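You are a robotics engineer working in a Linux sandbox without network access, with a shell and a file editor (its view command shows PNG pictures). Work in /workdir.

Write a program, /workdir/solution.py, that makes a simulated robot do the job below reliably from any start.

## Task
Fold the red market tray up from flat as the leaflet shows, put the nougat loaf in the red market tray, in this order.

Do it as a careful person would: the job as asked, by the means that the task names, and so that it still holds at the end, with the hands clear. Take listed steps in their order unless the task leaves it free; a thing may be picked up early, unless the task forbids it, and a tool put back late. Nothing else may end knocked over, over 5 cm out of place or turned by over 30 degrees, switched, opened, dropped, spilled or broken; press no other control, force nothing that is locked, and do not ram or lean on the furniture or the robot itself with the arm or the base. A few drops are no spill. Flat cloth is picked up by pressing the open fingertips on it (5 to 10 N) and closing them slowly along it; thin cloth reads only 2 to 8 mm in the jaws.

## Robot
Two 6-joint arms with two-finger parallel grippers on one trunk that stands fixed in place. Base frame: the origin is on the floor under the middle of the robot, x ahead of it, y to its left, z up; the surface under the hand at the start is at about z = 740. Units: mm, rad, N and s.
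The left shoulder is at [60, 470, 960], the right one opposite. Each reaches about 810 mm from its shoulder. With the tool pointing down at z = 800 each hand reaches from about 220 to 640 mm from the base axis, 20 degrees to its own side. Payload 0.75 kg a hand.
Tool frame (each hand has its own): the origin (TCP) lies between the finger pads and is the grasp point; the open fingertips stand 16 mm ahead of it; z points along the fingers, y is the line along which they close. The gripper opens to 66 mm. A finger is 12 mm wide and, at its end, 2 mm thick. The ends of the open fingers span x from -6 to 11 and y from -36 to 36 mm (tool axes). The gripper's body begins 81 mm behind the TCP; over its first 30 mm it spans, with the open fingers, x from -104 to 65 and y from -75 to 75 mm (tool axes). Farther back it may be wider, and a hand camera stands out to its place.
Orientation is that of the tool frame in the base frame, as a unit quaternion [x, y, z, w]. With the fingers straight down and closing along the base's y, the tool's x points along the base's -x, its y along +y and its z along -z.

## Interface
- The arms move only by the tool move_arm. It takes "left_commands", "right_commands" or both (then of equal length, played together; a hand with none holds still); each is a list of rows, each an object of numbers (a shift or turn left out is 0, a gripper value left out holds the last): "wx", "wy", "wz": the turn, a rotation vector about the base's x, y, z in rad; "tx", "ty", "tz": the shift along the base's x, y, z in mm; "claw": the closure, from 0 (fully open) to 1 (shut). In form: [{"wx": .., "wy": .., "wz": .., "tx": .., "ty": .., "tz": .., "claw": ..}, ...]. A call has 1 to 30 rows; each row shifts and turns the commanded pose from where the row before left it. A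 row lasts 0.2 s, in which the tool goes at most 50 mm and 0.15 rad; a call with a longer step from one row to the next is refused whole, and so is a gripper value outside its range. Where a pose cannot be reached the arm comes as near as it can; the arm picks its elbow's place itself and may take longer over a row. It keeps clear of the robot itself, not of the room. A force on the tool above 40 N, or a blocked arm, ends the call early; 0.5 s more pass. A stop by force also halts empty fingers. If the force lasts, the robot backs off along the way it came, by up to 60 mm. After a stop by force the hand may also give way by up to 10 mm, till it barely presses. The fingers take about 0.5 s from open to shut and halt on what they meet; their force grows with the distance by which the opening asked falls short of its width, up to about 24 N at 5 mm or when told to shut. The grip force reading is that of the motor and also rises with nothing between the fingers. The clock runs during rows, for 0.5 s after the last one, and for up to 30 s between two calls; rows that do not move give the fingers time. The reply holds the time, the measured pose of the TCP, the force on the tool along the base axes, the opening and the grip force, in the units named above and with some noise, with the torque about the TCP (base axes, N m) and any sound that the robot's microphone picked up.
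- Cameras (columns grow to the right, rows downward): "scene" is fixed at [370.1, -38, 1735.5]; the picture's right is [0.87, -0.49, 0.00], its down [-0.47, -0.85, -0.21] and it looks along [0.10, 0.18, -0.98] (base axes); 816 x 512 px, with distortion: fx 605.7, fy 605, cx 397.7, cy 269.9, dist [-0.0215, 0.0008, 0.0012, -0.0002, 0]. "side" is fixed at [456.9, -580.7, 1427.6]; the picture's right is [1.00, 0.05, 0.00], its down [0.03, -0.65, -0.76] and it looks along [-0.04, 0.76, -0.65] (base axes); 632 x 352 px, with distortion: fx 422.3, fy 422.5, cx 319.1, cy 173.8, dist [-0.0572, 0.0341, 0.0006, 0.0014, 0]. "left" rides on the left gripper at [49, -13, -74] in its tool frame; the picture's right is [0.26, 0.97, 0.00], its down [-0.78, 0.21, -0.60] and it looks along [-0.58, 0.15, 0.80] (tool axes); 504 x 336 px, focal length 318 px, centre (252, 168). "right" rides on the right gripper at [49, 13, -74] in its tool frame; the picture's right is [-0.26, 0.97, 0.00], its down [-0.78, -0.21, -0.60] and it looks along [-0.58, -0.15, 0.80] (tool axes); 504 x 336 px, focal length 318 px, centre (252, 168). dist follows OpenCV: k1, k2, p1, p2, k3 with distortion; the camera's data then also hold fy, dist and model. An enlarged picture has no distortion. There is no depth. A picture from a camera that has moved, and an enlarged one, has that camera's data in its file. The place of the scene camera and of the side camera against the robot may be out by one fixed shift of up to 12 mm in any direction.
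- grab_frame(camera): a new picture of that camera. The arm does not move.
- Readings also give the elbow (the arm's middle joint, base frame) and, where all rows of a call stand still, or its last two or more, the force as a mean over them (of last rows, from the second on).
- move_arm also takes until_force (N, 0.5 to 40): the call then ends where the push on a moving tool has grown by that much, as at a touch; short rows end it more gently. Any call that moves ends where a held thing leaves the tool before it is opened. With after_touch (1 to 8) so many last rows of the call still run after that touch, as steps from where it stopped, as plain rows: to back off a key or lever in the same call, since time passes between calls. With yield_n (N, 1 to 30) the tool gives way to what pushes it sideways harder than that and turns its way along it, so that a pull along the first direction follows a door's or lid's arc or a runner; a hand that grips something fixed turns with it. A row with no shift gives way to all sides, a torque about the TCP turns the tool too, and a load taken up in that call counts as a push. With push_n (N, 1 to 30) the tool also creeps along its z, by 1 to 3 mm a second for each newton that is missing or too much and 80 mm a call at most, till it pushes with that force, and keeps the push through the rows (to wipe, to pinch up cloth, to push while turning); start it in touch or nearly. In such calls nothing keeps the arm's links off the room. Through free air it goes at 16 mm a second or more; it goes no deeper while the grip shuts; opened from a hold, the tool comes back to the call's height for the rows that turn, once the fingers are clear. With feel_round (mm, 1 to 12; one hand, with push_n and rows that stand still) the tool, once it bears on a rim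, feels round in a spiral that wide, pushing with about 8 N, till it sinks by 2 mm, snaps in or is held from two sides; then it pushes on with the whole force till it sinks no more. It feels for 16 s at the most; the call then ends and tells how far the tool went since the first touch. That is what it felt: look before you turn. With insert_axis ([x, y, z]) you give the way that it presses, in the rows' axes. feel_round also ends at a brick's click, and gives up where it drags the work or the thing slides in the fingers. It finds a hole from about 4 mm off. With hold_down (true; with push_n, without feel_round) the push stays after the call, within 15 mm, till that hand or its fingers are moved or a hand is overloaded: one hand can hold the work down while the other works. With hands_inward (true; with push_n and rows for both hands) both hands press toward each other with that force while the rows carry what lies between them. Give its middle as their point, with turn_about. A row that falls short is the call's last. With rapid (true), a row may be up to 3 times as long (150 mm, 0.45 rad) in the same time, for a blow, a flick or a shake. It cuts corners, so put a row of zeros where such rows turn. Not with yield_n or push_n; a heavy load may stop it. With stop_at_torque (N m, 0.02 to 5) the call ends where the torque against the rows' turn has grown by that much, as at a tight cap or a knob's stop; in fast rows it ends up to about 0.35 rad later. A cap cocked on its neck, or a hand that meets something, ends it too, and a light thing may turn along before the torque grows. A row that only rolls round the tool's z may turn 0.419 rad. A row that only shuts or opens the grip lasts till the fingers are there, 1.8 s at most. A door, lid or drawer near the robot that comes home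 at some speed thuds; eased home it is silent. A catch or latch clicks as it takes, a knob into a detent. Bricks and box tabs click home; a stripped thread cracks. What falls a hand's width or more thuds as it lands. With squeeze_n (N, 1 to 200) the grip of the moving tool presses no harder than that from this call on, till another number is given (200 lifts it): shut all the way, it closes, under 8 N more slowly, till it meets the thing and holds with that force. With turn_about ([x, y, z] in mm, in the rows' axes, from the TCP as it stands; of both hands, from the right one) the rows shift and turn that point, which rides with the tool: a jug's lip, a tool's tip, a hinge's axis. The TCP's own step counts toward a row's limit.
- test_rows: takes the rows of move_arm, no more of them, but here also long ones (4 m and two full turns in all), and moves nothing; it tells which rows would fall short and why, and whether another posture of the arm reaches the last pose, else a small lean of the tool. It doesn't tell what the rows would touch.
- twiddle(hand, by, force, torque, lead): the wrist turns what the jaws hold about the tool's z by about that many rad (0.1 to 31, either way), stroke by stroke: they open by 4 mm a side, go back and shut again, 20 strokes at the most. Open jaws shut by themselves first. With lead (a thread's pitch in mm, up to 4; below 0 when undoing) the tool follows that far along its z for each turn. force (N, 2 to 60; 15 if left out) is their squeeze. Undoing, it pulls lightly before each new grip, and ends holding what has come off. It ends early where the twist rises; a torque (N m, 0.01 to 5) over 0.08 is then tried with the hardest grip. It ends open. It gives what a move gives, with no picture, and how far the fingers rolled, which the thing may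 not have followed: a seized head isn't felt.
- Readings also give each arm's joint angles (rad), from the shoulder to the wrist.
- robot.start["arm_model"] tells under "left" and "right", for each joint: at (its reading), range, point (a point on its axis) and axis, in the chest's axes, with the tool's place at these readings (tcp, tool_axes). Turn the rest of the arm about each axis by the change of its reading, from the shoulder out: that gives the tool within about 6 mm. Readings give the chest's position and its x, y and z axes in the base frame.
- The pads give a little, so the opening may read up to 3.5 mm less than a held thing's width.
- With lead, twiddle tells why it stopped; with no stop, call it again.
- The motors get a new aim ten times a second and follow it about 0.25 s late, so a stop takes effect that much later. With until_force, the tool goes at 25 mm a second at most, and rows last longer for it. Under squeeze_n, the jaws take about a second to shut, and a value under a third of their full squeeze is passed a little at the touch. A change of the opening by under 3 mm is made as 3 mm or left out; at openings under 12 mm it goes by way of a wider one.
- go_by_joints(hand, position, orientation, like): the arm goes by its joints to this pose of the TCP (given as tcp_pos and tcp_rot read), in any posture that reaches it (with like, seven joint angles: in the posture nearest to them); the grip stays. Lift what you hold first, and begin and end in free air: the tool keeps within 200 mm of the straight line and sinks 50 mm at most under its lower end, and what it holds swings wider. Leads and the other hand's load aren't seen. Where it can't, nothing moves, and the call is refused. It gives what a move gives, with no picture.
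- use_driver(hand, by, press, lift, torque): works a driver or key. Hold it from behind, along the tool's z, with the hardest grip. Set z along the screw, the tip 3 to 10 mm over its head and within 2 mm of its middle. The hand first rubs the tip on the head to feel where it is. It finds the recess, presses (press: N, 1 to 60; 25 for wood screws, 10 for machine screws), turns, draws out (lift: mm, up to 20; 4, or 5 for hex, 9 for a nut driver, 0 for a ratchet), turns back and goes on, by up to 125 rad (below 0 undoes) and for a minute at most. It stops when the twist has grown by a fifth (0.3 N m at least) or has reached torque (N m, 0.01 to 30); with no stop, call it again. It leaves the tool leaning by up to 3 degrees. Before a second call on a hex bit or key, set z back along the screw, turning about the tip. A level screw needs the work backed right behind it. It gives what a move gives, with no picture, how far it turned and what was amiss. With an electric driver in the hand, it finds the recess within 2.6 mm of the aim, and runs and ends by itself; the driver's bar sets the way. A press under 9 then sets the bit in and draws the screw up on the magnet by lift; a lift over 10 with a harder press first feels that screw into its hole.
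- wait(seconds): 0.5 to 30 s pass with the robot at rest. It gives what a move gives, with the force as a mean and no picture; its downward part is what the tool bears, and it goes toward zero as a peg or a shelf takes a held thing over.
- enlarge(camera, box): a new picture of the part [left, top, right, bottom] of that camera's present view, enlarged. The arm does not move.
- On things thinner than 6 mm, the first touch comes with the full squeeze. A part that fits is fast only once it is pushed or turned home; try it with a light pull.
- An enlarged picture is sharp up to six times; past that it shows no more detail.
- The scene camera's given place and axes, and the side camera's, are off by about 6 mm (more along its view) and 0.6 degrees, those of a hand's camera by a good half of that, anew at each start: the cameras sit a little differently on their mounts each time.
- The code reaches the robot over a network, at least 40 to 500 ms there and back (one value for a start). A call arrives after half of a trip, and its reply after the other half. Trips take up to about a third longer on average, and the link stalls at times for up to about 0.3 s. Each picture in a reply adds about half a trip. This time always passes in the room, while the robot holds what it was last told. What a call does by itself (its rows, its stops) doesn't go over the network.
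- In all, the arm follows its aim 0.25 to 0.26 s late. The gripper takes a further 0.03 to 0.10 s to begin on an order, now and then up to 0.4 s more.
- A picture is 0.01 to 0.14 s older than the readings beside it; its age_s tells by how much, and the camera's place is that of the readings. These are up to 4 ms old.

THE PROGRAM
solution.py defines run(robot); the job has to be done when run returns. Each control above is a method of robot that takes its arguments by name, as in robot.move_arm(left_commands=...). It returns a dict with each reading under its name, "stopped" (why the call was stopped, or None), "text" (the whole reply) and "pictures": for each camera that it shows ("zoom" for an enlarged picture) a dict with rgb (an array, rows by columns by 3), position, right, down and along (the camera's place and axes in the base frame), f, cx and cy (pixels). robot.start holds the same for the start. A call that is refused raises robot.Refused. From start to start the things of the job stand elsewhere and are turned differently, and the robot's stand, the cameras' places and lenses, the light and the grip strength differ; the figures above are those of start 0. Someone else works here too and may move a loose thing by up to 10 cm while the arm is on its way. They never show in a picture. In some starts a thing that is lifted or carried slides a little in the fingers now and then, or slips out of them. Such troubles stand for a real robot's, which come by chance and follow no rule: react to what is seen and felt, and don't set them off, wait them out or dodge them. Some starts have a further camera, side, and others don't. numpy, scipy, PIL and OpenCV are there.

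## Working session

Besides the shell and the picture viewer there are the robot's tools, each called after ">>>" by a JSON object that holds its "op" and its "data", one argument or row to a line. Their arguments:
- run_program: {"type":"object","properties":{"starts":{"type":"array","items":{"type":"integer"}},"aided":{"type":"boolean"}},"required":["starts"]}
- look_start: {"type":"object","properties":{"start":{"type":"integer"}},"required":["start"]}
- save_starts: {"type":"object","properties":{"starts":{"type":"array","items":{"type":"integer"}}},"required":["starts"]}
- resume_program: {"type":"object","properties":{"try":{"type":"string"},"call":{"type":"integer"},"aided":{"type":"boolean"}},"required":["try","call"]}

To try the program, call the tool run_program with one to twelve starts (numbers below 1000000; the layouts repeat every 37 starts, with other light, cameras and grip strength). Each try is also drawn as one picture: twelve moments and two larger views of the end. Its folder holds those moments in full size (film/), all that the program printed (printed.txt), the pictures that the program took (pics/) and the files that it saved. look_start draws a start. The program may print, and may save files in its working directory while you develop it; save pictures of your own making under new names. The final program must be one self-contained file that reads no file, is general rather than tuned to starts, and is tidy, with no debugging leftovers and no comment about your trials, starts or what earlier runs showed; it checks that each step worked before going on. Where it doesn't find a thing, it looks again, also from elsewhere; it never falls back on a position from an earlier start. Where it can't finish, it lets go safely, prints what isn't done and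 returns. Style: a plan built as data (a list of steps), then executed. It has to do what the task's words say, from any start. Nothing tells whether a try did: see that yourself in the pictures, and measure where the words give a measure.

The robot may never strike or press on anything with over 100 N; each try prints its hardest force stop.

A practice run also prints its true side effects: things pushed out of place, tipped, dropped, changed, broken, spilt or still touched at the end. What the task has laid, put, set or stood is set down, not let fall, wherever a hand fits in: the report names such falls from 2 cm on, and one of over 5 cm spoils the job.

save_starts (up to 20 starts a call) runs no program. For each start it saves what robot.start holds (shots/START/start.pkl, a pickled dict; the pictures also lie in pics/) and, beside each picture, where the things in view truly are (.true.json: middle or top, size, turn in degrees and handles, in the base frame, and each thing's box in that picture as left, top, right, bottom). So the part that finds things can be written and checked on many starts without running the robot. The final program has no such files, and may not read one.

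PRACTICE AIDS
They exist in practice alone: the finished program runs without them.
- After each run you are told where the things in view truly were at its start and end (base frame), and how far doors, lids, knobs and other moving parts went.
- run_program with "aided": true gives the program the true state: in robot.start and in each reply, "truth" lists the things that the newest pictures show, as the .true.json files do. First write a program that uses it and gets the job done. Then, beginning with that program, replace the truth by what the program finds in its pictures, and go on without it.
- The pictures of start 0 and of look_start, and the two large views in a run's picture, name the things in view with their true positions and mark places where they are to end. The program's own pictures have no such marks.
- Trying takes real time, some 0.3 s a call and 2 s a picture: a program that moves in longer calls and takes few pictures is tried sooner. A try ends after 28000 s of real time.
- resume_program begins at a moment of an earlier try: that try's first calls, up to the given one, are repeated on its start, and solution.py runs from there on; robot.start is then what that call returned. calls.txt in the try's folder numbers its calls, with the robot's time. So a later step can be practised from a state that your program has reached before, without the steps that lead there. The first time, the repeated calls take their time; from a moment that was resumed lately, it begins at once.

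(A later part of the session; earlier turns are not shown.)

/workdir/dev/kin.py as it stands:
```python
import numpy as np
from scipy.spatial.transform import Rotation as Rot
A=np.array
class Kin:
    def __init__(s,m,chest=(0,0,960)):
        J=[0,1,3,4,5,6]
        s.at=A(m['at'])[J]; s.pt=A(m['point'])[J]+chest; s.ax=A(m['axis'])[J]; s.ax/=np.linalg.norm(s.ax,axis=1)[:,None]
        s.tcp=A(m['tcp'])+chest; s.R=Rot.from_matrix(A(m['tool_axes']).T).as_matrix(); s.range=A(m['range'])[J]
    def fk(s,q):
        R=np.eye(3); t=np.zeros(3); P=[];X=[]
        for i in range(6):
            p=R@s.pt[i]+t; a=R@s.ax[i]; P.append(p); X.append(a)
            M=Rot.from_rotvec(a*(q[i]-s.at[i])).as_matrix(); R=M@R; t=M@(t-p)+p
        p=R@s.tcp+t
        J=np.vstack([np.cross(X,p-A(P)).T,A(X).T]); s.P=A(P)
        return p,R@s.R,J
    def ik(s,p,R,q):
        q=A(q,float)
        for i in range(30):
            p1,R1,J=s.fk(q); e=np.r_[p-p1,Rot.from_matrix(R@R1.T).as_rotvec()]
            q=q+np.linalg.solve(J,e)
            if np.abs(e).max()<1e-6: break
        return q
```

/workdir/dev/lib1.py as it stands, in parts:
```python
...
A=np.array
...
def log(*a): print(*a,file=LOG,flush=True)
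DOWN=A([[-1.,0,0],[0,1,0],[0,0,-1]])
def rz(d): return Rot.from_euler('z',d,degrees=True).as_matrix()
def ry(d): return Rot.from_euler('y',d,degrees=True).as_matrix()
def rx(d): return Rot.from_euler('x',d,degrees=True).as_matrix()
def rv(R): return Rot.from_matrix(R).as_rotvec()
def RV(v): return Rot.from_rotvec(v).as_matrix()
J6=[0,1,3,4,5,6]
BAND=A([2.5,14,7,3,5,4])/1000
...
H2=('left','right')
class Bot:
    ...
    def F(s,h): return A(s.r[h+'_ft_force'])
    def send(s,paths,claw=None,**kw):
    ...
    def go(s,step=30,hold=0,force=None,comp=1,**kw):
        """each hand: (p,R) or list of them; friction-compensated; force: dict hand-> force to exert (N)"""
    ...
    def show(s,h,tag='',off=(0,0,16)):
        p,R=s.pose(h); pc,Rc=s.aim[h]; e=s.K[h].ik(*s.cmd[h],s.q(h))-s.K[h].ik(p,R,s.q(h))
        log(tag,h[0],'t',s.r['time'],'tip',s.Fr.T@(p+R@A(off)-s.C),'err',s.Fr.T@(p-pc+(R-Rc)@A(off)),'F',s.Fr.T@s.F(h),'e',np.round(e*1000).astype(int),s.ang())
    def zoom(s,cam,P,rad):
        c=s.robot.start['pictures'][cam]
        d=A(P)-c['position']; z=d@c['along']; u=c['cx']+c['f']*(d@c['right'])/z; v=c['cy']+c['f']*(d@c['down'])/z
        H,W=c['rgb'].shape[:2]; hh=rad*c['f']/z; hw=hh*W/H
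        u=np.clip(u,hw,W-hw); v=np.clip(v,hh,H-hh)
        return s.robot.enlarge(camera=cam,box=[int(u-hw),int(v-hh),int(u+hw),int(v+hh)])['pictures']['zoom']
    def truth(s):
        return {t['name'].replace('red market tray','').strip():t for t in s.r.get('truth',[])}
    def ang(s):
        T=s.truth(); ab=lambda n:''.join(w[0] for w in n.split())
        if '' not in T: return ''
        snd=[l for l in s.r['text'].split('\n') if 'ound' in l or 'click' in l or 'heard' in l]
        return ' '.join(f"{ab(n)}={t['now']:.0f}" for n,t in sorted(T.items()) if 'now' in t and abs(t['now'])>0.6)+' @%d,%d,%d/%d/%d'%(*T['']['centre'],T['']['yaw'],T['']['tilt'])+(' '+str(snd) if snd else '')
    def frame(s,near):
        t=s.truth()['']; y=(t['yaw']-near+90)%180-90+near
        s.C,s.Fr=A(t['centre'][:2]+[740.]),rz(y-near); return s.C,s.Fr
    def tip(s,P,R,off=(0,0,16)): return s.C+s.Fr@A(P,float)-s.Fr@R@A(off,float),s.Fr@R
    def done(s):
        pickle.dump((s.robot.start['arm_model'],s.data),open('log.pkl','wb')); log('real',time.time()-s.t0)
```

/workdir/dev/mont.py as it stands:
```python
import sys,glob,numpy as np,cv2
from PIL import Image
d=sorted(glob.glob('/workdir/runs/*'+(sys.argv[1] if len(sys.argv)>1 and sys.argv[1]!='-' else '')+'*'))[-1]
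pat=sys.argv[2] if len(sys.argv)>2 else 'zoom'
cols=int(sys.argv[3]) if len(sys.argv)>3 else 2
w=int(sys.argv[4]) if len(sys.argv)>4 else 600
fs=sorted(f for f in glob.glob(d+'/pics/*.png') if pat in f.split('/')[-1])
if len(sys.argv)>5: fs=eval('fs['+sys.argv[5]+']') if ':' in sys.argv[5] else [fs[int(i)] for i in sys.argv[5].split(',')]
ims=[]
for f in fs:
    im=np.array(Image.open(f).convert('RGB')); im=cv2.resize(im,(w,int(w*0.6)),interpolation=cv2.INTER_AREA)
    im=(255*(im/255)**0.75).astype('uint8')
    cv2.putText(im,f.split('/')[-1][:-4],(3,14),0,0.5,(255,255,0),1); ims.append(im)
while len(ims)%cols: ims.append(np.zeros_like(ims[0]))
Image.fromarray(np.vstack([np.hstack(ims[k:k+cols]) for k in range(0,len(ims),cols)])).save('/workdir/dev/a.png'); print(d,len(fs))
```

```bash
cd /workdir; cat $(ls -d runs/* | tail -1)/log.txt; python3 dev/mont.py - png 3 500 4:
```

```text
 l t 2.5 tip [-2.3 10.  56.1] err [-2.3  0.  -3.9] F [-0.6  1.   0.2] e [ -6   6  -5  11 -11 -13]  @445,103,741/170/0
 r t 2.5 tip [  -3.6 -119.9   53. ] err [-3.6 -4.9 -7. ] F [-2.8 -4.4  2.6] e [ -4  10 -12  48  -7 -44]  @445,103,741/170/0
13 l t 5.6 tip [-5.8 12.9  7.2] err [-5.8  2.9 -5.8] F [-2.6  1.7  2.7] e [  0   5   2   8 -23  -7]  @445,103,741/170/0
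11 l t 6.4 tip [-5.9 13.1  5.4] err [-5.9  3.1 -5.6] F [-3.1  0.6  3.1] e [  0   6  -1   9 -22 -10]  @445,103,741/170/0
9 l t 7.3 tip [-6.3 13.1  3.5] err [-6.3  3.1 -5.5] F [-5.1  1.5  3.3] e [ -1   7  -4   8 -21  -9]  @445,103,741/170/0
7 l t 8.1 tip [-3.7 12.9  3.6] err [-3.7  2.9 -3.4] F [-2.1  1.8  3.9] e [  0  10  -3  10 -17  -6]  @446,102,741/170/0
5 l t 8.9 tip [-3.7 12.8  3.5] err [-3.7  2.8 -1.5] F [-6.6  2.   5.7] e [  1  13  -4   9 -23  -6]  @446,102,741/170/0
3 l t 9.7 tip [-3.4 12.7  3.3] err [-3.4  2.7  0.3] F [-7.7  4.2  8.1] e [  1  17  -7  11 -24  -9]  @446,102,741/170/0
1 l t 10.6 tip [-0.8 11.1  3.3] err [-0.8  1.1  2.3] F [-4.4  3.3  9.5] e [  1  17  -5   4 -20 -10]  @448,100,741/170/0
-1 l t 11.4 tip [-0.2 10.7  3.1] err [-0.2  0.7  4.1] F [-6.2  2.8 13. ] e [  0  22  -7   6 -16 -11]  @449,99,741/170/0
-3 l t 12.2 tip [ 0.1 10.6  3. ] err [0.1 0.6 6. ] F [-8.2  5.8 15.4] e [  1  26  -7   5 -19 -12]  @449,99,741/170/0
13 r t 14.2 tip [  -2.8 -119.4    9.6] err [-2.8 -4.4 -3.4] F [-3.  -4.   2.1] e [ -3  16 -14  40  -2 -46]  @450,99,741/170/0
11 r t 15.1 tip [  -2.8 -119.5    6.5] err [-2.8 -4.5 -4.5] F [-1.8 -4.1  2.5] e [ -3  14 -14  36  -2 -41]  @450,99,741/170/0
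9 r t 15.9 tip [  -3.1 -120.     4.5] err [-3.1 -5.  -4.5] F [-2.8 -3.2  2.7] e [ -3  15 -14  42  -3 -47]  @450,99,741/170/0
7 r t 16.7 tip [  -3.1 -119.9    2.2] err [-3.1 -4.9 -4.8] F [-3.1 -4.   2.9] e [ -3  14 -15  38  -1 -43]  @450,99,741/170/0
5 r t 17.6 tip [  -3.  -120.2    0.7] err [-3.  -5.2 -4.3] F [-4.3 -6.5  3.5] e [ -3  16 -16  39  -1 -43]  @450,98,741/170/0
3 r t 18.4 tip [  -2.6 -119.1    0.7] err [-2.6 -4.1 -2.3] F [-3.  -4.4  4.2] e [ -2  18 -16  30  -2 -41]  @450,98,741/170/0
1 r t 19.2 tip [  -2.3 -119.     0.6] err [-2.3 -4.  -0.4] F [ -7.4 -10.8  10.3] e [ -2  22 -16  39  -3 -50]  @450,98,741/170/0
-112 r t 20.4 tip [  -1.4 -117.8    0.5] err [-1.4 -5.8 -0.5] F [ -8.1 -14.9  15.6] e [  7  24 -21  23  -6 -35]  @450,98,741/170/0
-109 r t 21.2 tip [   0.1 -115.4    0.6] err [ 0.1 -6.4 -0.4] F [ -5.5 -11.9  10.7] e [ 10  23 -19  31  -6 -45]  @450,98,741/170/0
-106 r t 22.1 tip [   2.  -112.6    0.5] err [ 2.  -6.6 -0.5] F [ -6.4 -13.7  12.2] e [ 12  21 -15  35  -6 -47]  @450,98,741/170/0
-103 r t 22.9 tip [   3.2 -110.5    0.5] err [ 3.2 -7.5 -0.5] F [ -6.2 -12.3  10.7] e [ 16  22 -16  36  -9 -46]  @450,98,741/170/0
-100 r t 23.7 tip [   4.3 -108.2    0.5] err [ 4.3 -8.2 -0.5] F [ -5.7 -12.1  10. ] e [ 16  23 -17  36  -6 -44]  @450,98,741/170/0
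-97 r t 24.5 tip [   5.  -105.9    0.6] err [ 5.  -8.9 -0.4] F [ -5.1 -12.2  11. ] e [ 18  24 -21  27  -6 -33]  @450,98,741/170/0
-94 r t 25.4 tip [   6.3 -103.     0.6] err [ 6.3 -9.  -0.4] F [ -5.5 -12.8  11.4] e [ 20  23 -17  37  -6 -43]  @450,98,741/170/0
-91 r t 26.2 tip [   6.5 -101.8    0.4] err [  6.5 -10.8  -0.6] F [ -7.9 -17.4  14.9] e [ 22  25 -21  41  -8 -47]  @451,98,741/170/0
-88 r t 27.0 tip [   7.9 -100.1    0.2] err [  7.9 -12.1  -0.8] F [ -8.3 -19.9  15.2] e [ 25  26 -26  30  -8 -35]  @452,99,741/170/0
-85 r t 27.8 tip [  9.4 -98.2   0.3] err [  9.4 -13.2  -0.7] F [ -8.3 -21.8  16.3] e [ 29  27 -27  28  -9 -33]  @453,101,741/171/0
-82 r t 28.6 tip [ 11.1 -96.    0.5] err [ 11.1 -14.   -0.5] F [ -9.1 -21.1  14.6] e [ 31  27 -26  34  -9 -37]  @455,103,741/171/0
3 r t 29.8 tip [ 11.5 -95.5   0.7] err [ 11.5 -10.6  -2.3] F [4.7 0.6 0.2] e [ 23 -12   4  43  -2 -48]  @455,104,741/171/0
6 r t 30.6 tip [ 10.7 -96.    0.6] err [ 10.7 -11.2  -4.4] F [ 5.2  4.  -2.4] e [ 22 -15  -1  22   1 -20]  @455,104,741/171/0
10 r t 31.5 tip [  8.  -95.9   1.3] err [  8.  -11.4  -6.3] F [ 6.   4.  -4.7] e [ 20 -16  -4  20   2 -15]  @455,104,741/171/0
15 r t 32.3 tip [  3.6 -95.3   1.7] err [  3.6 -11.4  -9.1] F [ 2.7  1.2 -4.1] e [ 14 -18 -10  39   4 -40]  @455,104,741/171/0
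20 r t 33.1 tip [ -5.8 -88.    4.6] err [-5.8 -5.  -9.4] F [-0.8 -0.6 -4.4] e [ -2 -22 -14  33   4 -38]  @455,104,741/171/0
30 r t 34.0 tip [ -4.4 -86.2   9.8] err [ -4.4  -5.6 -10.2] F [-0.2 -0.4 -3.7] e [  2 -24 -14  26   1 -30]  @456,104,741/171/0
45 r t 35.0 tip [ -3.8 -80.5  18.8] err [-3.8 -5.1 -9. ] F [-0.4 -0.3 -3.6] e [  2 -22 -15  21   2 -28]  @456,104,741/171/0
60 r t 35.8 tip [ -3.6 -72.9  26.8] err [-3.6 -4.4 -7.1] F [-3.3 -5.8  2. ] e [  2   7  -7  42  -5 -47]  @456,103,741/171/0
75 r t 36.6 tip [ -4.3 -65.1  30.1] err [-4.3 -4.5 -7.6] F [-4.4 -6.   2.3] e [  1   8 -10  36  -4 -41]  @456,103,741/171/0
90 r t 37.4 tip [ -4.3 -57.   31.7] err [-4.3 -5.  -7.3] F [-4.2 -6.7  2.2] e [  2  10 -13  33  -5 -38]  @456,103,741/171/0
105 r t 38.4 tip [ -4.8 -48.9  29.2] err [-4.8 -5.4 -8.5] F [-4.8 -6.1  2.1] e [  2   8 -15  25  -8 -29]  @456,103,741/171/0
120 r t 39.3 tip [ -0.6 -43.7  23.3] err [ -0.6  -8.2 -10.6] F [ -6.4 -12.    2.6] e [ 10   5 -12  30 -13 -31]  @456,103,741/171/0
free r t 40.7 tip [  -3.  -132.8   36.3] err [-3.  -2.8 -3.7] F [ 5.3  5.9 -4. ] e [ -5 -15   5  36   6 -42]  @456,103,741/171/0
5s r t 46.3 tip [  -3.9 -134.1   36.2] err [-3.9 -4.1 -3.8] F [ 3.6  4.3 -3.4] e [ -3 -13   0  37   3 -42]  @456,103,741/171/0
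20s r t 61.9 tip [  -4.2 -134.2   38.8] err [-4.2 -4.2 -1.2] F [ 2.2  1.8 -2.2] e [ -2  -7  -4  33  -1 -38]  @456,103,741/171/0
real 46.3955295085907
/workdir/runs/008_start28 6
```

View /workdir/dev/a.png

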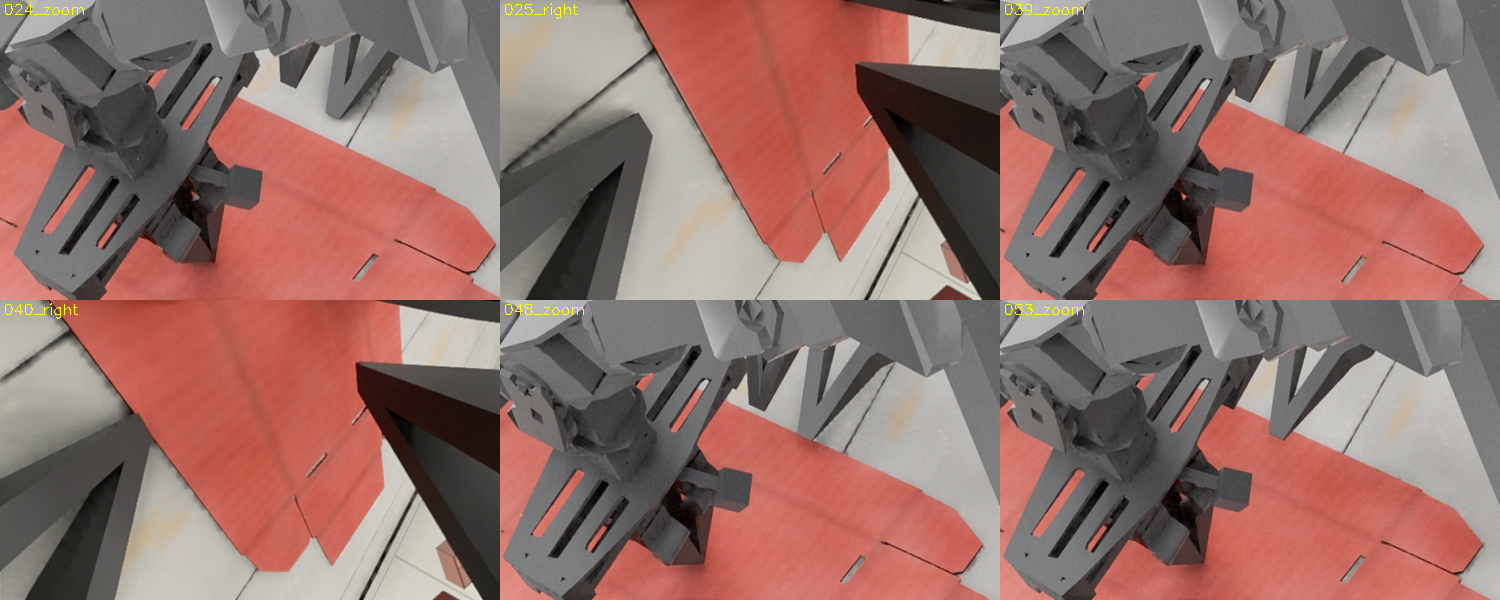

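```bash
cd /workdir; cat > dev/e6.py <<'E'
def run(robot):
    b=Bot(robot); b.C=A([0,0,740.]); b.Fr=np.eye(3)
    b.go(left=([380,330,950],DOWN),right=([400,-300,950],DOWN),claw=1)
    for h in H2:
        p,R=b.cmd[h]
        b.send({h:[(p+[0,0,0]+i*A([-3,0,3]),R) for i in range(1,6)]},until_force=0.5)
        log(b.r['text'][:300]); b.show(h,'sync')
    h='right'; marks=[]
    for P,R in(((400,-130),DOWN),((330,-130),rx(25)@DOWN),((470,-130),rx(30)@ry(-25)@DOWN)):
        b.go(right=b.tip((*P,80),R)); b.go(right=b.tip((*P,40),R),hold=3); b.show(h,'down')
        b.go(right=b.tip((*P,70),R),hold=3); b.show(h,'up')
        b.go(right=b.tip((*P,15),R),hold=2); F0=b.F(h)
        for z in np.arange(12,-20,-2):
            b.go(right=b.tip((*P,z),R))
            if b.F(h)[2]-F0[2]>14: break
        b.show(h,z); m0=len(b.data)
        K=b.K[h]; q0=K.ik(*b.cmd[h],b.q(h))
        for j,d in enumerate([.05,.008,.012,.05,.03,.05]):
            for f in (0.5,1,0,-0.5,-1,0):
                q=q0.copy(); q[j]+=d*f
                b.send({h:[K.fk(q)[:2]]*3})
                if abs(f)==1: b.show(h,(j,f))
        marks.append((m0,len(b.data)))
        b.go(right=b.tip((*P,80),R))
    log(marks); b.done()
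E
cat dev/kin.py dev/lib1.py dev/e6.py > solution.py
```

```text
(no output)
```

>>> {"op": "run_program", "data": {
  "starts": [25]
}}

```text
start 25: the program crashed; ended at 5 s after 4 calls; force stops 0; side effects: none; picture: runs/009_start25/film.png
truly, at the start (base frame, mm): red market tray middle [443.0, 285.0, 741.0], turned 132.0 degrees; nougat loaf middle [445.0, -241.0, 757.0], turned 144.0 degrees; red market tray inside top [440.0, 282.0, 742.0], turned 132.0 degrees; red market tray right front ear middle [423.0, 417.0, 741.0], turned to 0.0 degrees (shut 90.0, open 0.0); red market tray right outer wall middle [366.0, 370.0, 741.0], turned to 0.0 degrees (shut 90.0, open 0.0); red market tray right wall top middle [349.0, 389.0, 741.0], turned to -0.0 degrees (shut 90.0, open 0.0); red market tray right inner wall middle [332.0, 407.0, 741.0], turned to -0.0 degrees (shut 90.0, open 0.0); red market tray front wall middle [499.0, 336.0, 741.0], turned to -0.0 degrees (shut 90.0, open 0.0); red market tray right back ear middle [314.0, 317.0, 741.0], turned to 0.0 degrees (shut 90.0, open 0.0); red market tray left back ear middle [463.0, 153.0, 741.0], turned to 0.0 degrees (shut 90.0, open 0.0); red market tray back wall middle [387.0, 234.0, 741.0], turned to -0.0 degrees (shut 90.0, open 0.0); red market tray left front ear middle [572.0, 253.0, 741.0], turned to -0.0 degrees (shut 90.0, open 0.0); red market tray left outer wall middle [520.0, 200.0, 741.0], turned to 0.0 degrees (shut 90.0, open 0.0); red market tray left inner wall middle [555.0, 163.0, 741.0], turned to -0.0 degrees (shut 90.0, open 0.0); red market tray left wall top middle [538.0, 181.0, 741.0], turned to -0.0 degrees (shut 90.0, open 0.0); leaflet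 middle [774.0, 22.0, 873.0], turned -87.0 degrees
truly, at the end (base frame, mm): red market tray middle [443.0, 285.0, 741.0], turned 132.0 degrees; nougat loaf middle [445.0, -241.0, 757.0], turned 144.0 degrees; red market tray inside top [440.0, 282.0, 742.0], turned 132.0 degrees; red market tray right outer wall middle [366.0, 370.0, 741.0], turned to 0.0 degrees (shut 90.0, open 0.0); red market tray right back ear middle [314.0, 317.0, 741.0], turned to 0.0 degrees (shut 90.0, open 0.0); red market tray right wall top middle [349.0, 389.0, 741.0], turned to -0.0 degrees (shut 90.0, open 0.0); red market tray right inner wall middle [332.0, 407.0, 741.0], turned to -0.0 degrees (shut 90.0, open 0.0); red market tray back wall middle [387.0, 234.0, 741.0], turned to -0.0 degrees (shut 90.0, open 0.0); red market tray right front ear middle [423.0, 417.0, 741.0], turned to 0.0 degrees (shut 90.0, open 0.0); red market tray front wall middle [499.0, 336.0, 741.0], turned to -0.0 degrees (shut 90.0, open 0.0); red market tray left outer wall middle [520.0, 200.0, 741.0], turned to 0.0 degrees (shut 90.0, open 0.0); red market tray left back ear middle [463.0, 153.0, 741.0], turned to 0.0 degrees (shut 90.0, open 0.0); red market tray left front ear middle [572.0, 253.0, 741.0], turned to -0.0 degrees (shut 90.0, open 0.0); red market tray left wall top middle [538.0, 181.0, 741.0], turned to -0.0 degrees (shut 90.0, open 0.0); red market tray left inner wall middle [555.0, 163.0, 741.0], turned to -0.0 degrees (shut 90.0, open 0.0)
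truly, parts that move: red market tray right front ear turns from 90 (shut) to 0 (open) degrees: 0 at the start, 0 to 0 on the way, 0 at the end; red market tray right outer wall turns from 90 (shut) to 0 (open) degrees: 0 at the start, 0 to 0 on the way, 0 at the end; red market tray right wall top turns from 90 (shut) to 0 (open) degrees: -0 at the start, -0 to -0 on the way, -0 at the end; red market tray right inner wall turns from 90 (shut) to 0 (open) degrees: -0 at the start, -0 to -0 on the way, -0 at the end; red market tray front wall turns from 90 (shut) to 0 (open) degrees: -0 at the start, -0 to -0 on the way, -0 at the end; red market tray right back ear turns from 90 (shut) to 0 (open) degrees: 0 at the start, 0 to 0 on the way, 0 at the end; red market tray left back ear turns from 90 (shut) to 0 (open) degrees: 0 at the start, 0 to 0 on the way, 0 at the end; red market tray back wall turns from 90 (shut) to 0 (open) degrees: -0 at the start, -0 to -0 on the way, -0 at the end
Traceback (most recent call last):
  File "solution.py", line 118, in run
    b.go(right=b.tip((*P,80),R)); b.go(right=b.tip((*P,40),R),hold=3); b.show(h,'down')
    ~~~~^^^^^^^^^^^^^^^^^^^^^^^^
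  File "solution.py", line 86, in go
    return s.send(paths,**kw)
           ~~~~~~^^^^^^^^^^^^
  File "solution.py", line 62, in send
    s.r=s.robot.move_arm(**c,**kw)
        ~~~~~~~~~~~~~~~~^^^^^^^^^^
Refused: row 1 steps farther than a row can; nothing moved
```

```bash
cd /workdir; cut -c1-170 $(ls -d runs/* | tail -1)/log.txt | grep -v '^left_\|^right_'
```

```text
STOP stopped in row 3 (left hand): the force on the tool changed by as much as was asked; the commanded pose now lies on the row's line, as far along as the tool got
time: 4.0
sync l t 4.0 tip [375.3 330.5 190.4] err [-4.7  0.5 -3.6] F [-0.1 -0.1 -0.7] e [ 17 -55  26   1  18  15] 
STOP stopped in row 2 (right hand): the force on the tool changed by as much as was asked; the commanded pose now lies on the row's line, as far along as the tool got
time: 5.1
sync r t 5.1 tip [ 399.  -299.6  197. ] err [-1.   0.4  3. ] F [0.2 0.6 1. ] e [ 14 -74  43   0   5  14] 
```

```bash
cd /workdir; cat > dev/fit1.py <<'E'
import sys,pickle,glob; sys.path.insert(0,'dev')
from kin import *
from scipy.optimize import least_squares
np.set_printoptions(precision=1,suppress=True,linewidth=200)
am,L=pickle.load(open(glob.glob('runs/006*/log.pkl')[0],'rb'))
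def grav(K,q):
    p,R,J=K.fk(q); P=K.P; X=J[3:].T
    pts=[(P[1]+P[2])/2,(P[2]+P[4])/2,P[4]+(p-P[4])*0.45]; first=[2,3,6]
    G=np.zeros((6,3))
    for k,(c,n) in enumerate(zip(pts,first)):
        for j in range(n): G[j,k]=np.cross(c-P[j],[0,0,-9.81])@X[j]/1000
    return G
KP=A([43,265,227,10.4,37,10.4])
for h in('left','right'):
    K=Kin(am[h]); D=[]
    for tag,cmd,r in L:
        q=A(r[h+'_joint angles'])[[0,1,3,4,5,6]]; p=A(r[h+'_tcp_pos']);R=Rot.from_quat(r[h+'_tcp_rot']).as_matrix()
        qm=K.ik(p,R,q); qc=K.ik(*cmd[h],q); J=K.fk(qm)[2]
        D.append((tag,qm,qc,np.linalg.inv(J),J,grav(K,qm),R@L[0][1][h][1].T))
    def res(x,out=False):
        r=[]
        for i in range(1,len(D)):
            tag,qm,qc,Ji,J,G,dR=D[i]
            if tag=='wait': continue
            c=qc+Ji@np.r_[x[:3],dR@x[3:6]/1000]+G@x[12:15]/KP
            pred=np.clip(D[i-1][1],c-x[6:12]/1000,c+x[6:12]/1000)
            d=J@(pred-qm); r.append(np.r_[d[:3],d[3:]*200])
        return A(r) if out else np.ravel(r)
    s=least_squares(res,np.r_[np.zeros(6),2.5,14,7,3,5,4,0,0,0],loss='soft_l1')
    print(h,'dp',s.x[:3],'drot',s.x[3:6],'band',s.x[6:12],'mass*10',s.x[12:]*10,'rms',res(s.x,True).std(0))
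    print('  initial rot to DOWN mrad',Rot.from_matrix(A([[-1.,0,0],[0,1,0],[0,0,-1]])@L[0][1][h][1].T).as_rotvec()*1000)
E
python3 dev/fit1.py
```

```text
left dp [ 0.8 -2.4  9. ] drot [-14.4 -10.3   2.5] band [ 1.6 12.3  6.7  2.9  3.4  2.7] mass*10 [-16.1  15.3   1.4] rms [0.8 1.1 1.5 0.7 0.7 0.6]
  initial rot to DOWN mrad [-14.  -8.   6.]
right dp [-0.4  0.7  5.9] drot [  8.6 -11.4  -2.4] band [ 1.7 13.1  7.3  3.6  3.   3.2] mass*10 [18.5  8.   1.3] rms [1.1 0.9 1.4 0.5 0.7 0.6]
  initial rot to DOWN mrad [10. -8. -4.]
```

```bash
cd /workdir; cat > dev/fit2.py <<'E'
exec(open('dev/fit1.py').read().split("for h in('left'")[0])
DOWN=A([[-1.,0,0],[0,1,0],[0,0,-1]])
DD={}
for h in('left','right'):
    K=Kin(am[h]); D=[]; d0=Rot.from_matrix(DOWN@L[0][1][h][1].T).as_rotvec()
    for tag,cmd,r in L:
        q=A(r[h+'_joint angles'])[[0,1,3,4,5,6]]; p=A(r[h+'_tcp_pos']);R=Rot.from_quat(r[h+'_tcp_rot']).as_matrix()
        qm=K.ik(p,R,q); qc=K.ik(cmd[h][0],cmd[h][1]@L[0][1][h][1].T@DOWN,q); J=K.fk(qm)[2]
        Jm=J.copy(); Jm[:3]/=1000
        D.append((tag,qm,qc,np.linalg.inv(J),J,grav(K,qm),Jm.T@np.r_[r[h+'_ft_force'],r[h+'_moment']],A(r[h+'_ft_force'])))
    DD[h]=D
def res(x,out=False):
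    r=[]
    for k,D in enumerate(DD.values()):
        for i in range(1,len(D)):
            tag,qm,qc,Ji,J,G,tau,F=D[i]
            if tag=='wait': continue
            c=qc+Ji[:,:3]@x[3*k:3*k+3]+G@x[12:15]/KP
            pred=np.clip(D[i-1][1],c-x[6:12]/1000,c+x[6:12]/1000)
            d=J@(pred-qm); r.append(np.r_[d[:3],d[3:]*200] if out<2 else np.r_[(c-qm)*1000,tau])
    return A(r) if out else np.ravel(r)
s=least_squares(res,np.r_[np.zeros(6),2.5,14,7,3,5,4,0,0,0],loss='soft_l1')
print('dp',s.x[:6],'band',s.x[6:12],'mass*100',s.x[12:]*100,'rms',res(s.x,1).std(0))
X=res(s.x,2)
np.set_printoptions(precision=2)
for j in range(6):
    c=np.linalg.lstsq(np.c_[X[:,:6],np.ones(len(X))],X[:,6+j],rcond=None)[0]; print(j,c[:6]*1000,c[6],np.std(X[:,6+j]),np.std(np.c_[X[:,:6],np.ones(len(X))]@c-X[:,6+j]))
E
python3 dev/fit2.py
```

```text
dp [ 0.3 -1.8  8.4 -0.2  0.9  5.2] band [ 1.9 12.4  6.8  3.8  2.9  3.2] mass*100 [  4.7 100.9  16.2] rms [1.1 1.1 1.6 0.8 0.7 0.8]
0 [ -4.02  11.56 -16.28   0.94   2.38  -0.62] 0.019786344613486592 0.4342341937193355 0.34482537642126804
1 [-19.67 -45.69 -69.07   7.14 -23.14   6.7 ] 0.29236089380266184 0.597670842201028 0.37337998728403926
2 [ -31.19   24.42 -136.6    13.72  -56.59   13.26] 0.05387252659964792 1.5121152836951988 0.7562458400020582
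3 [ 0.46 -1.54  9.91 -1.79  2.18 -1.65] -0.030908295236436525 0.1786931794958158 0.1495632158676933
4 [-12.05  37.78 -55.97  11.39 -29.02   9.18] -0.013428714264305705 0.916791867570992 0.4161954948586149
5 [ 1.27 -0.27 -0.89 -1.37 -0.74 -1.35] -0.0065891789468791795 0.03267093550383228 0.031144682049956414
```

```bash
cd /workdir; python3 - <<'E'
s=open('dev/lib1.py').read()
a=s.index('BAND='); b=s.index('    def zoom')
new='''BAND=A([1.9,12.4,6.8,3.8,2.9,3.2])/1000
KP=A([43,265,227,10.4,37,10.4])
H2=('left','right')
def sag(K,q):
    p,R,J=K.fk(q); P=K.P; X=J[3:].T; t=np.zeros(6)
    for c,n,m in(((P[2]+P[4])/2,3,1.02),(P[4]+(p-P[4])*0.45,6,0.16)):
        t[:n]+=np.einsum('ij,ij->i',np.cross(c-P[:n],[0,0,-9.81*m]),X[:n])/1000
    return t/KP
class Bot:
    def __init__(s,robot):
        s.robot=robot; s.r=robot.start; s.t0=time.time()
        s.K={h:Kin(robot.start['arm_model'][h]) for h in H2}
        s.cmd={h:(s.pose(h)[0]+[0,0,7],DOWN) for h in H2}
        s.side={h:np.zeros(6) for h in H2}
        s.bias={h:np.zeros(6) for h in H2}
        s.aim={h:s.pose(h) for h in H2}
        s.data=[]; s.C=A([0,0,740.]); s.Fr=np.eye(3); s.off={h:A([0,0,16.]) for h in H2}
    def pose(s,h): return A(s.r[h+'_tcp_pos'],float),Rot.from_quat(s.r[h+'_tcp_rot']).as_matrix()
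    def q(s,h): return A(s.r[h+'_joint angles'])[J6]
    def F(s,h): return A(s.r[h+'_ft_force'])
    def send(s,paths,claw=None,**kw):
        n=max(len(p) for p in paths.values())
        for k in range(0,n,30):
            c={}
            for h,path in paths.items():
                rows=[]
                for i in range(k,min(n,k+30)):
                    p,R=path[min(i,len(path)-1)][:2]; p0,R0=s.cmd[h]; d=p-p0; w=rv(R@R0.T)
                    d*=min(1,49/(np.linalg.norm(d)+1e-9)); w*=min(1,.149/(np.linalg.norm(w)+1e-9))
                    rows.append(dict(tx=d[0],ty=d[1],tz=d[2],wx=w[0],wy=w[1],wz=w[2])); s.cmd[h]=(p0+d,RV(w)@R0)
                    cl=claw.get(h) if isinstance(claw,dict) else claw
                    if cl is not None: rows[-1]['claw']=float(cl if np.isscalar(cl) else cl[min(i,len(cl)-1)])
                c[h+'_commands']=rows
            s.r=s.robot.move_arm(**c,**kw)
            if s.r['stopped']:
                log('STOP',s.r['stopped'])
                if 'measured one' in s.r['stopped']:
                    for h in paths: s.cmd[h]=s.aim[h]=s.pose(h); s.bias[h]*=0
                break
        s.data.append((dict(s.cmd),{k:v for k,v in s.r.items() if k not in('pictures','truth','text')}))
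        return s.r
    def go(s,step=30,hold=0,force=None,free=False,side=None,**kw):
        T={h:kw.pop(h) for h in H2 if h in kw}; paths={}
        for h,ws in T.items():
            ws=ws if isinstance(ws,list) else [ws]
            K=s.K[h]; p0,R0=s.pose(h) if free else s.aim[h]; q=K.ik(p0,R0,s.q(h)); path=[]
            for wp in ws:
                p,R=wp[:2]; f=wp[2] if len(wp)>2 else (force or {}).get(h)
                p=A(p,float); w=rv(R@R0.T); n=max(1,int(np.ceil(max(np.linalg.norm(p-p0)/step,np.linalg.norm(w)/0.11))))
                for i in range(1,n+1):
                    q1=K.ik(p0+(p-p0)*i/n,RV(w*i/n)@R0,q)
                    s.side[h]=np.clip(s.side[h]+(q1-q)/0.001,-1,1); q=q1
                    if side is not None: s.side[h]=np.where(np.isnan(A(side,float)),s.side[h],A(side,float))
                    qc=q+BAND*s.side[h]-sag(K,q)
                    if f is not None:
                        _,Rq,J=K.fk(q); f_=s.Fr@A(f,float); qc=qc+J.T@np.r_[f_,np.cross(Rq@s.off[h],f_)]/1000/KP
                    pc,Rc,_=K.fk(qc); path.append((pc-s.bias[h][:3],RV(-s.bias[h][3:])@Rc))
                p0,R0=p,R
            s.aim[h]=(p0,R0); paths[h]=path+[path[-1]]*(hold+(1 if free else 0))
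        s.send(paths,**kw)
        if free and not s.r['stopped']:
            for h in T:
                p,R=s.pose(h); s.bias[h]+=0.7*np.r_[p-s.aim[h][0],rv(R@s.aim[h][1].T)]
        return s.r
    def at(s,h):
        p,R=s.pose(h); return s.Fr.T@(p+R@s.off[h]-s.C)
    def show(s,h,tag=''):
        p,R=s.pose(h); pc,Rc=s.aim[h]; off=s.off[h]
        log(tag,h[0],'tip',s.at(h),'err',s.Fr.T@(p-pc+(R-Rc)@off),'F',s.Fr.T@s.F(h),'w',s.r[h+'_grip_width'],s.ang())
    def to(s,h,P,R,f=None):
        return s.tip(P,R,s.off[h])+(() if f is None else (f,))
    def touch(s,h,P,R,z0=12,dz=2.0,thr=3):
        s.go(**{h:s.to(h,(*P,z0+8),R)},free=True); s.go(**{h:s.to(h,(*P,z0),R)},free=True); F0=s.F(h)[2]
        for z in np.arange(z0-dz,-25,-dz):
            zp=s.at(h)[2]; s.go(**{h:s.to(h,(*P,z),R)})
            if s.F(h)[2]-F0>thr or (zp-s.at(h)[2]<0.3*dz and s.at(h)[2]-z>2): break
        s.show(h,'touch %.1f'%z); return s.at(h)
'''
open('dev/lib2.py','w').write(s[:a]+new+s[b:])
E
cat > dev/e7.py <<'E'
def run(robot):
    b=Bot(robot); b.frame(-45)
    RL=rz(45)@rx(-25)@ry(10)@DOWN
    b.go(left=b.to('left',(-40,10,70),RL),claw=1,free=True); b.show('left')
    t=b.touch('left',(-40,10),RL)
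    b.go(left=b.to('left',t,RL,(0,0,-20))); b.show('left','hold')
    h='right'; b.off[h]=A([2,-33,16.])
    for tilt in (15,30,5):
        b.frame(-45)
        R=rx(tilt)@DOWN
        b.go(right=b.to(h,(30,-112,50),R),claw=0,free=True); b.show(h,tilt)
        t=b.touch(h,(30,-112),R)
        for y in range(-109,-90,3):
            b.go(right=b.to(h,(t[0],y,t[2]),R,(0,2,-2))); b.show(h,y)
        robot.grab_frame(camera='right')
        t=b.at(h)
        for dz in (1,2,4,7,10,15,20):
            b.go(right=b.to(h,t+[0,0.5+dz*dz/80,dz],R,(0,5,1)),side=[np.nan,-1,-1]+[np.nan]*3); b.show(h,dz)
        a=max(x.get('now',0) for x in b.truth().values())
        if a>5: break
        b.go(right=b.to(h,(30,-112,50),R),free=True)
    robot.grab_frame(camera='right')
    for a in (30,45,60,75,90,105,120):
        y=-52-42*np.cos(np.radians(a)); zz=t[2]+42*np.sin(np.radians(a))
        b.go(right=b.to(h,(t[0],y,min(zz,t[2]+30)),R)); b.show(h,a)
    b.zoom('side',b.C,120)
    b.go(right=b.to(h,(30,-130,40),R)); b.show(h,'free')
    b.r=robot.wait(seconds=5); b.show(h,'5s')
    b.r=robot.wait(seconds=15); b.show(h,'20s')
    b.done()
E
cat dev/kin.py dev/lib2.py dev/e7.py > solution.py
```

```text
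(no output)
```

>>> {"op": "run_program", "data": {
  "starts": [3],
  "aided": true
}}

```text
start 3: the program ran to its end; ended at 134 s after 99 calls; force stops 0; side effects: market tray is still touched; picture: runs/010_start3/film.png
truly, at the start (base frame, mm): red market tray middle [466.0, 37.0, 741.0], turned -51.0 degrees; nougat loaf middle [435.0, -216.0, 757.0], turned -169.0 degrees; red market tray inside top [469.0, 39.0, 742.0], turned -51.0 degrees; red market tray left inner wall middle [361.0, 165.0, 741.0], turned to -0.0 degrees (shut 90.0, open 0.0); red market tray left wall top middle [377.0, 145.0, 741.0], turned to -0.0 degrees (shut 90.0, open 0.0); red market tray left outer wall middle [393.0, 125.0, 741.0], turned to 0.0 degrees (shut 90.0, open 0.0); red market tray left back ear middle [453.0, 169.0, 741.0], turned to 0.0 degrees (shut 90.0, open 0.0); red market tray left front ear middle [339.0, 75.0, 741.0], turned to -0.0 degrees (shut 90.0, open 0.0); red market tray back wall middle [525.0, 85.0, 741.0], turned to -0.0 degrees (shut 90.0, open 0.0); red market tray right front ear middle [480.0, -96.0, 741.0], turned to 0.0 degrees (shut 90.0, open 0.0); red market tray front wall middle [408.0, -11.0, 741.0], turned to -0.0 degrees (shut 90.0, open 0.0); red market tray right outer wall middle [539.0, -52.0, 741.0], turned to 0.0 degrees (shut 90.0, open 0.0); red market tray right wall top middle [555.0, -71.0, 741.0], turned to -0.0 degrees (shut 90.0, open 0.0); red market tray right inner wall middle [571.0, -91.0, 741.0], turned to -0.0 degrees (shut 90.0, open 0.0); red market tray right back ear middle [594.0, -2.0, 741.0], turned to 0.0 degrees (shut 90.0, open 0.0); leaflet middle [787.0, 150.0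, 873.0], turned -95.0 degrees
truly, at the end (base frame, mm): red market tray middle [480.0, 54.0, 741.0], turned -49.0 degrees; nougat loaf middle [435.0, -216.0, 757.0], turned -169.0 degrees; red market tray inside top [483.0, 56.0, 742.0], turned -49.0 degrees; red market tray right front ear middle [496.0, -78.0, 741.0], turned to 0.2 degrees (shut 90.0, open 0.0); red market tray front wall middle [423.0, 5.0, 741.0], turned to 0.2 degrees (shut 90.0, open 0.0); red market tray left outer wall middle [406.0, 141.0, 741.0], turned to 0.1 degrees (shut 90.0, open 0.0); red market tray left front ear middle [352.0, 90.0, 741.0], turned to 0.1 degrees (shut 90.0, open 0.0); red market tray right outer wall middle [555.0, -33.0, 741.0], turned to 0.2 degrees (shut 90.0, open 0.0); red market tray left wall top middle [389.0, 160.0, 741.0], turned to -0.0 degrees (shut 90.0, open 0.0); red market tray back wall middle [538.0, 103.0, 741.0], turned to 0.1 degrees (shut 90.0, open 0.0); red market tray right wall top middle [571.0, -53.0, 741.0], turned to -0.0 degrees (shut 90.0, open 0.0); red market tray left back ear middle [464.0, 186.0, 741.0], turned to 0.2 degrees (shut 90.0, open 0.0); red market tray right inner wall middle [588.0, -72.0, 741.0], turned to -0.0 degrees (shut 90.0, open 0.0); red market tray left inner wall middle [372.0, 180.0, 741.0], turned to -0.0 degrees (shut 90.0, open 0.0); red market tray right back ear middle [608.0, 18.0, 741.0], turned to 0.2 degrees (shut 90.0, open 0.0); leaflet middle [787.0, 150.0, 873.0], turned -95.0 degrees
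truly, parts that move: red market tray left inner wall turns from 90 (shut) to 0 (open) degrees: -0 at the start, -0 to -0 on the way, -0 at the end; red market tray left wall top turns from 90 (shut) to 0 (open) degrees: -0 at the start, -0 to -0 on the way, -0 at the end; red market tray left outer wall turns from 90 (shut) to 0 (open) degrees: 0 at the start, 0 to 0.7 on the way, 0.1 at the end; red market tray left back ear turns from 90 (shut) to 0 (open) degrees: 0 at the start, 0 to 0.2 on the way, 0.2 at the end; red market tray left front ear turns from 90 (shut) to 0 (open) degrees: -0 at the start, -0 to 0.1 on the way, 0.1 at the end; red market tray back wall turns from 90 (shut) to 0 (open) degrees: -0 at the start, -0 to 0.1 on the way, 0.1 at the end; red market tray right front ear turns from 90 (shut) to 0 (open) degrees: 0 at the start, 0 to 0.2 on the way, 0.2 at the end; red market tray front wall turns from 90 (shut) to 0 (open) degrees: -0 at the start, -0 to 0.3 on the way, 0.2 at the end
```

```bash
cd /workdir; cat $(ls -d runs/* | tail -1)/log.txt; python3 dev/mont.py - png 3 500 4:
```

```text
 l tip [-38.3   9.   68.6] err [ 1.7 -1.  -1.4] F [-2.8  2.1  1.8] w 0.0  @466,37,741/-51/0
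touch 0.0 l tip [-37.3   8.2   4.2] err [ 2.7 -1.8  4.2] F [-3.3  2.8  5.8] w 0.0  @467,36,741/-51/0
hold l tip [-39.3  11.1   3.5] err [-2.   2.9 -0.7] F [ 0.4 -3.  16.6] w 0.0 low=1 @466,38,741/-51/0
15 r tip [  30.6 -111.5   50.7] err [0.6 0.5 0.7] F [-6.  -7.   1.6] w 65.9 low=1 @466,38,741/-51/0
touch -2.0 r tip [  30.6 -109.8    1.2] err [0.6 2.2 3.2] F [-1.1 -1.1  3.6] w 65.9 low=1 @465,38,741/-51/0
-109 r tip [  30.4 -105.2    1.8] err [-0.2  3.8  0.5] F [ 0.  -2.   1.6] w 65.9 low=1 @465,38,741/-51/0
-106 r tip [  27.9 -101.6    1.6] err [-2.7  4.4  0.4] F [-5.7 -9.2  3.8] w 65.9 low=1 @465,38,741/-51/0
-103 r tip [ 27.7 -98.1   1.8] err [-2.9  4.9  0.5] F [-4.4 -8.6  3.7] w 65.9 low=1 @465,39,741/-51/0
-100 r tip [ 27.6 -94.9   1.6] err [-3.   5.1  0.4] F [-5.5 -9.4  5.2] w 65.9 low=1 @465,39,741/-51/0
-97 r tip [ 27.1 -92.2   1.7] err [-3.5  4.8  0.5] F [-5.3 -9.1  3.7] w 65.9 low=1 @465,39,741/-51/0
-94 r tip [ 26.3 -87.8   1.5] err [-4.3  6.2  0.3] F [-5.6 -7.9  3.7] w 65.9 low=1 @465,39,741/-51/0
-91 r tip [ 26.1 -85.1   1.4] err [-4.5  5.9  0.2] F [-5.6 -8.1  3.3] w 65.9 low=1 @465,39,741/-51/0
1 r tip [ 13.6 -66.8   7.6] err [-12.5  17.8   5.2] F [ 2.6 -2.3 -3.2] w 65.8 low=1 @465,39,741/-51/0
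2 r tip [ 13.9 -64.5   9.7] err [-12.2  20.    6.3] F [ 3.2 -1.2 -5. ] w 65.7 low=1 @465,39,741/-51/0
4 r tip [ 13.6 -64.7   9.8] err [-12.5  19.7   4.4] F [ 4.6  2.1 -6.2] w 65.8 low=1 @465,39,741/-51/0
7 r tip [ 13.  -65.1   9.7] err [-13.1  18.9   1.3] F [ 6.6  4.6 -6.1] w 65.9 low=1 @465,39,741/-51/0
10 r tip [ 11.5 -66.2  10.3] err [-14.5  17.1  -1.2] F [ 2.4 -0.3 -8.3] w 65.9 low=1 @465,39,741/-51/0
15 r tip [ 11.  -67.9  11.5] err [-15.1  13.9  -4.9] F [  0.2  -5.  -12.5] w 65.8 low=1 @465,39,741/-51/0
20 r tip [ 11.  -69.2  13.2] err [-15.1  10.4  -8.2] F [ -1.1  -5.6 -13.9] w 65.5  @465,38,741/-51/0
30 r tip [  27.4 -111.1   48.5] err [-2.6  0.9 -1.5] F [ 7.1  6.3 -2. ] w 65.9  @463,37,741/-51/0
touch 0.0 r tip [  31.4 -110.9    2.1] err [1.4 1.1 2.1] F [-2.6 -3.1  4.2] w 65.9  @463,37,741/-51/0
-109 r tip [  31.1 -108.8    2.3] err [-0.3  0.2  0.2] F [-2.6 -5.8  4. ] w 65.9  @463,37,741/-51/0
-106 r tip [  30.6 -104.5    2.1] err [-0.8  1.5  0.1] F [-4.3 -7.7  4.2] w 65.9  @463,37,741/-51/0
-103 r tip [ 27.8 -99.5   2. ] err [-3.6  3.5 -0. ] F [-4.8 -5.8  3.7] w 65.9  @463,37,741/-51/0
-100 r tip [ 26.  -95.2   2.1] err [-5.4  4.8  0. ] F [-4.8 -4.2  1.7] w 65.9  @463,37,741/-51/0
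-97 r tip [ 25.2 -91.9   1.9] err [-6.3  5.1 -0.2] F [-3.6 -6.5  3.3] w 65.9  @463,37,741/-51/0
-94 r tip [ 25.1 -89.4   1.8] err [-6.3  4.6 -0.3] F [-4.9 -5.7  2.2] w 65.9  @463,37,741/-51/0
-91 r tip [ 24.8 -86.3   2. ] err [-6.6  4.7 -0.1] F [-4.8 -6.   2.4] w 65.9  @463,37,741/-51/0
1 r tip [  2.3 -60.9   6.1] err [-22.6  24.9   3.1] F [ 2.2  1.3 -4.1] w 65.9  @463,37,741/-51/0
2 r tip [  2.1 -61.    7.1] err [-22.7  24.7   3.1] F [ 0.1  0.9 -4.9] w 65.9  @463,37,741/-51/0
4 r tip [  2.4 -61.2   7.8] err [-22.4  24.5   1.8] F [ 4.4  2.6 -5.6] w 65.9  @463,37,741/-51/0
7 r tip [  2.1 -62.1   8.6] err [-22.7  23.1  -0.4] F [ 2.   1.2 -6.6] w 65.8  @463,37,741/-51/0
10 r tip [  2.2 -62.7   9.3] err [-22.6  21.8  -2.7] F [ 2.8  0.8 -8.9] w 65.7  @463,37,741/-51/0
15 r tip [  4.8 -62.2  15.2] err [-20.   20.8  -1.8] F [ 2.  -1.3 -6.1] w 65.7  @463,37,741/-51/0
20 r tip [  4.9 -63.2  17. ] err [-19.9  17.7  -5. ] F [ 0.8 -2.4 -8.7] w 65.4  @463,37,741/-51/0
5 r tip [  30.  -110.3   53.4] err [0.  1.7 3.4] F [-7.3 -8.2  0.9] w 65.9  @464,37,741/-51/0
touch -2.0 r tip [  31.8 -112.     1.8] err [ 1.8 -0.   3.8] F [ -9.8 -10.8   8. ] w 65.9  @464,37,741/-51/0
-109 r tip [  31.5 -107.1    2. ] err [-0.3  1.9  0.2] F [ -7.  -10.1   4.7] w 65.9  @464,37,741/-51/0
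-106 r tip [  29.2 -102.5    2.2] err [-2.6  3.5  0.4] F [ -6.5 -10.1   3.5] w 65.9  @464,37,741/-51/0
-103 r tip [ 28.8 -98.3   2.2] err [-3.   4.7  0.4] F [-5.8 -9.   3.2] w 65.9  @464,37,741/-51/0
-100 r tip [ 28.6 -95.5   2.1] err [-3.2  4.5  0.3] F [ -5.5 -11.    3.9] w 65.9  @464,37,741/-51/0
-97 r tip [ 28.5 -95.4   1.9] err [-3.3  1.6  0.1] F [-4.3 -7.8  3.6] w 65.9  @464,37,741/-51/0
-94 r tip [ 28.2 -94.5   1.6] err [-3.6 -0.5 -0.2] F [4.3 0.8 6.9] w 65.9  @464,37,741/-51/0
-91 r tip [ 28.3 -94.5   1.7] err [-3.5 -3.5 -0.1] F [4.  1.2 8.1] w 65.9  @464,38,741/-51/0
1 r tip [ 15.9 -81.5   1.8] err [-12.4  12.5  -0.9] F [12.7  9.5 -4.9] w 65.9  @463,38,741/-51/0
2 r tip [ 14.9 -82.1   1.6] err [-13.4  11.9  -2. ] F [13.2 11.3 -5.8] w 65.9  @463,38,741/-51/0
4 r tip [ 14.6 -82.4   1.8] err [-13.7  11.4  -3.9] F [13.9 11.1 -6.8] w 65.9  @463,38,741/-51/0
7 r tip [ 13.7 -83.    1.9] err [-14.6  10.4  -6.8] F [13.1 13.3 -8.5] w 65.9  @463,38,741/-51/0
10 r tip [ 12.1 -84.7   3.6] err [-16.2   8.   -8.1] F [ 6.6  1.3 -9.2] w 65.9  @463,38,741/-51/0
15 r tip [ 13.7 -82.   12.9] err [-14.6   9.2  -3.8] F [ 1.3 -1.1 -3.3] w 65.9  @463,38,741/-51/0
20 r tip [ 13.2 -81.5  16.7] err [-15.1   7.5  -5. ] F [ 5.7  1.4 -5.7] w 65.9  @463,38,741/-51/0
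30 r tip [ 28.5 -90.   25.8] err [ 0.2 -1.6  3.2] F [-5.2 -6.7  2.1] w 65.9  @463,37,741/-51/0
45 r tip [ 23.3 -90.7  22.5] err [-5.  -9.  -8.9] F [ 5.3  7.  -0.7] w 65.9  @463,38,741/-51/0
60 r tip [  28.5 -110.    64.1] err [  0.2 -37.   32.4] F [ 3.3  5.1 -0.8] w 65.9  @463,37,741/-51/0
75 r tip [ 27.3 -95.7  39.6] err [ -1.  -32.8   7.9] F [-2.5 -5.8  2.1] w 65.9  @463,37,741/-51/0
90 r tip [ 22.7 -90.6  32.8] err [ -5.6 -38.6   1.1] F [ 2.1 -2.4 -2.1] w 65.9  @463,37,741/-51/0
105 r tip [ -15.9 -124.3   26.1] err [-44.2 -83.2  -5.6] F [ 5.9  6.1 -3.7] w 65.9  @463,37,741/-51/0
120 r tip [ 16.6 -94.5  36.5] err [-11.7 -63.5   4.8] F [-11.  -24.9   0.6] w 63.7  @480,54,741/-50/0
free r tip [  29.8 -131.8   37.6] err [-0.2 -1.8 -2.4] F [ 7.4  8.4 -2.8] w 65.9  @480,54,741/-49/0
5s r tip [  28.8 -132.5   38.3] err [-1.2 -2.5 -1.7] F [ 4.3  4.1 -1.8] w 65.9  @480,54,741/-49/0
20s r tip [  30.1 -130.7   42.4] err [ 0.1 -0.7  2.4] F [ 2.3  2.8 -1. ] w 65.9  @480,54,741/-49/0
real 95.8772075176239
/workdir/runs/010_start3 5
```

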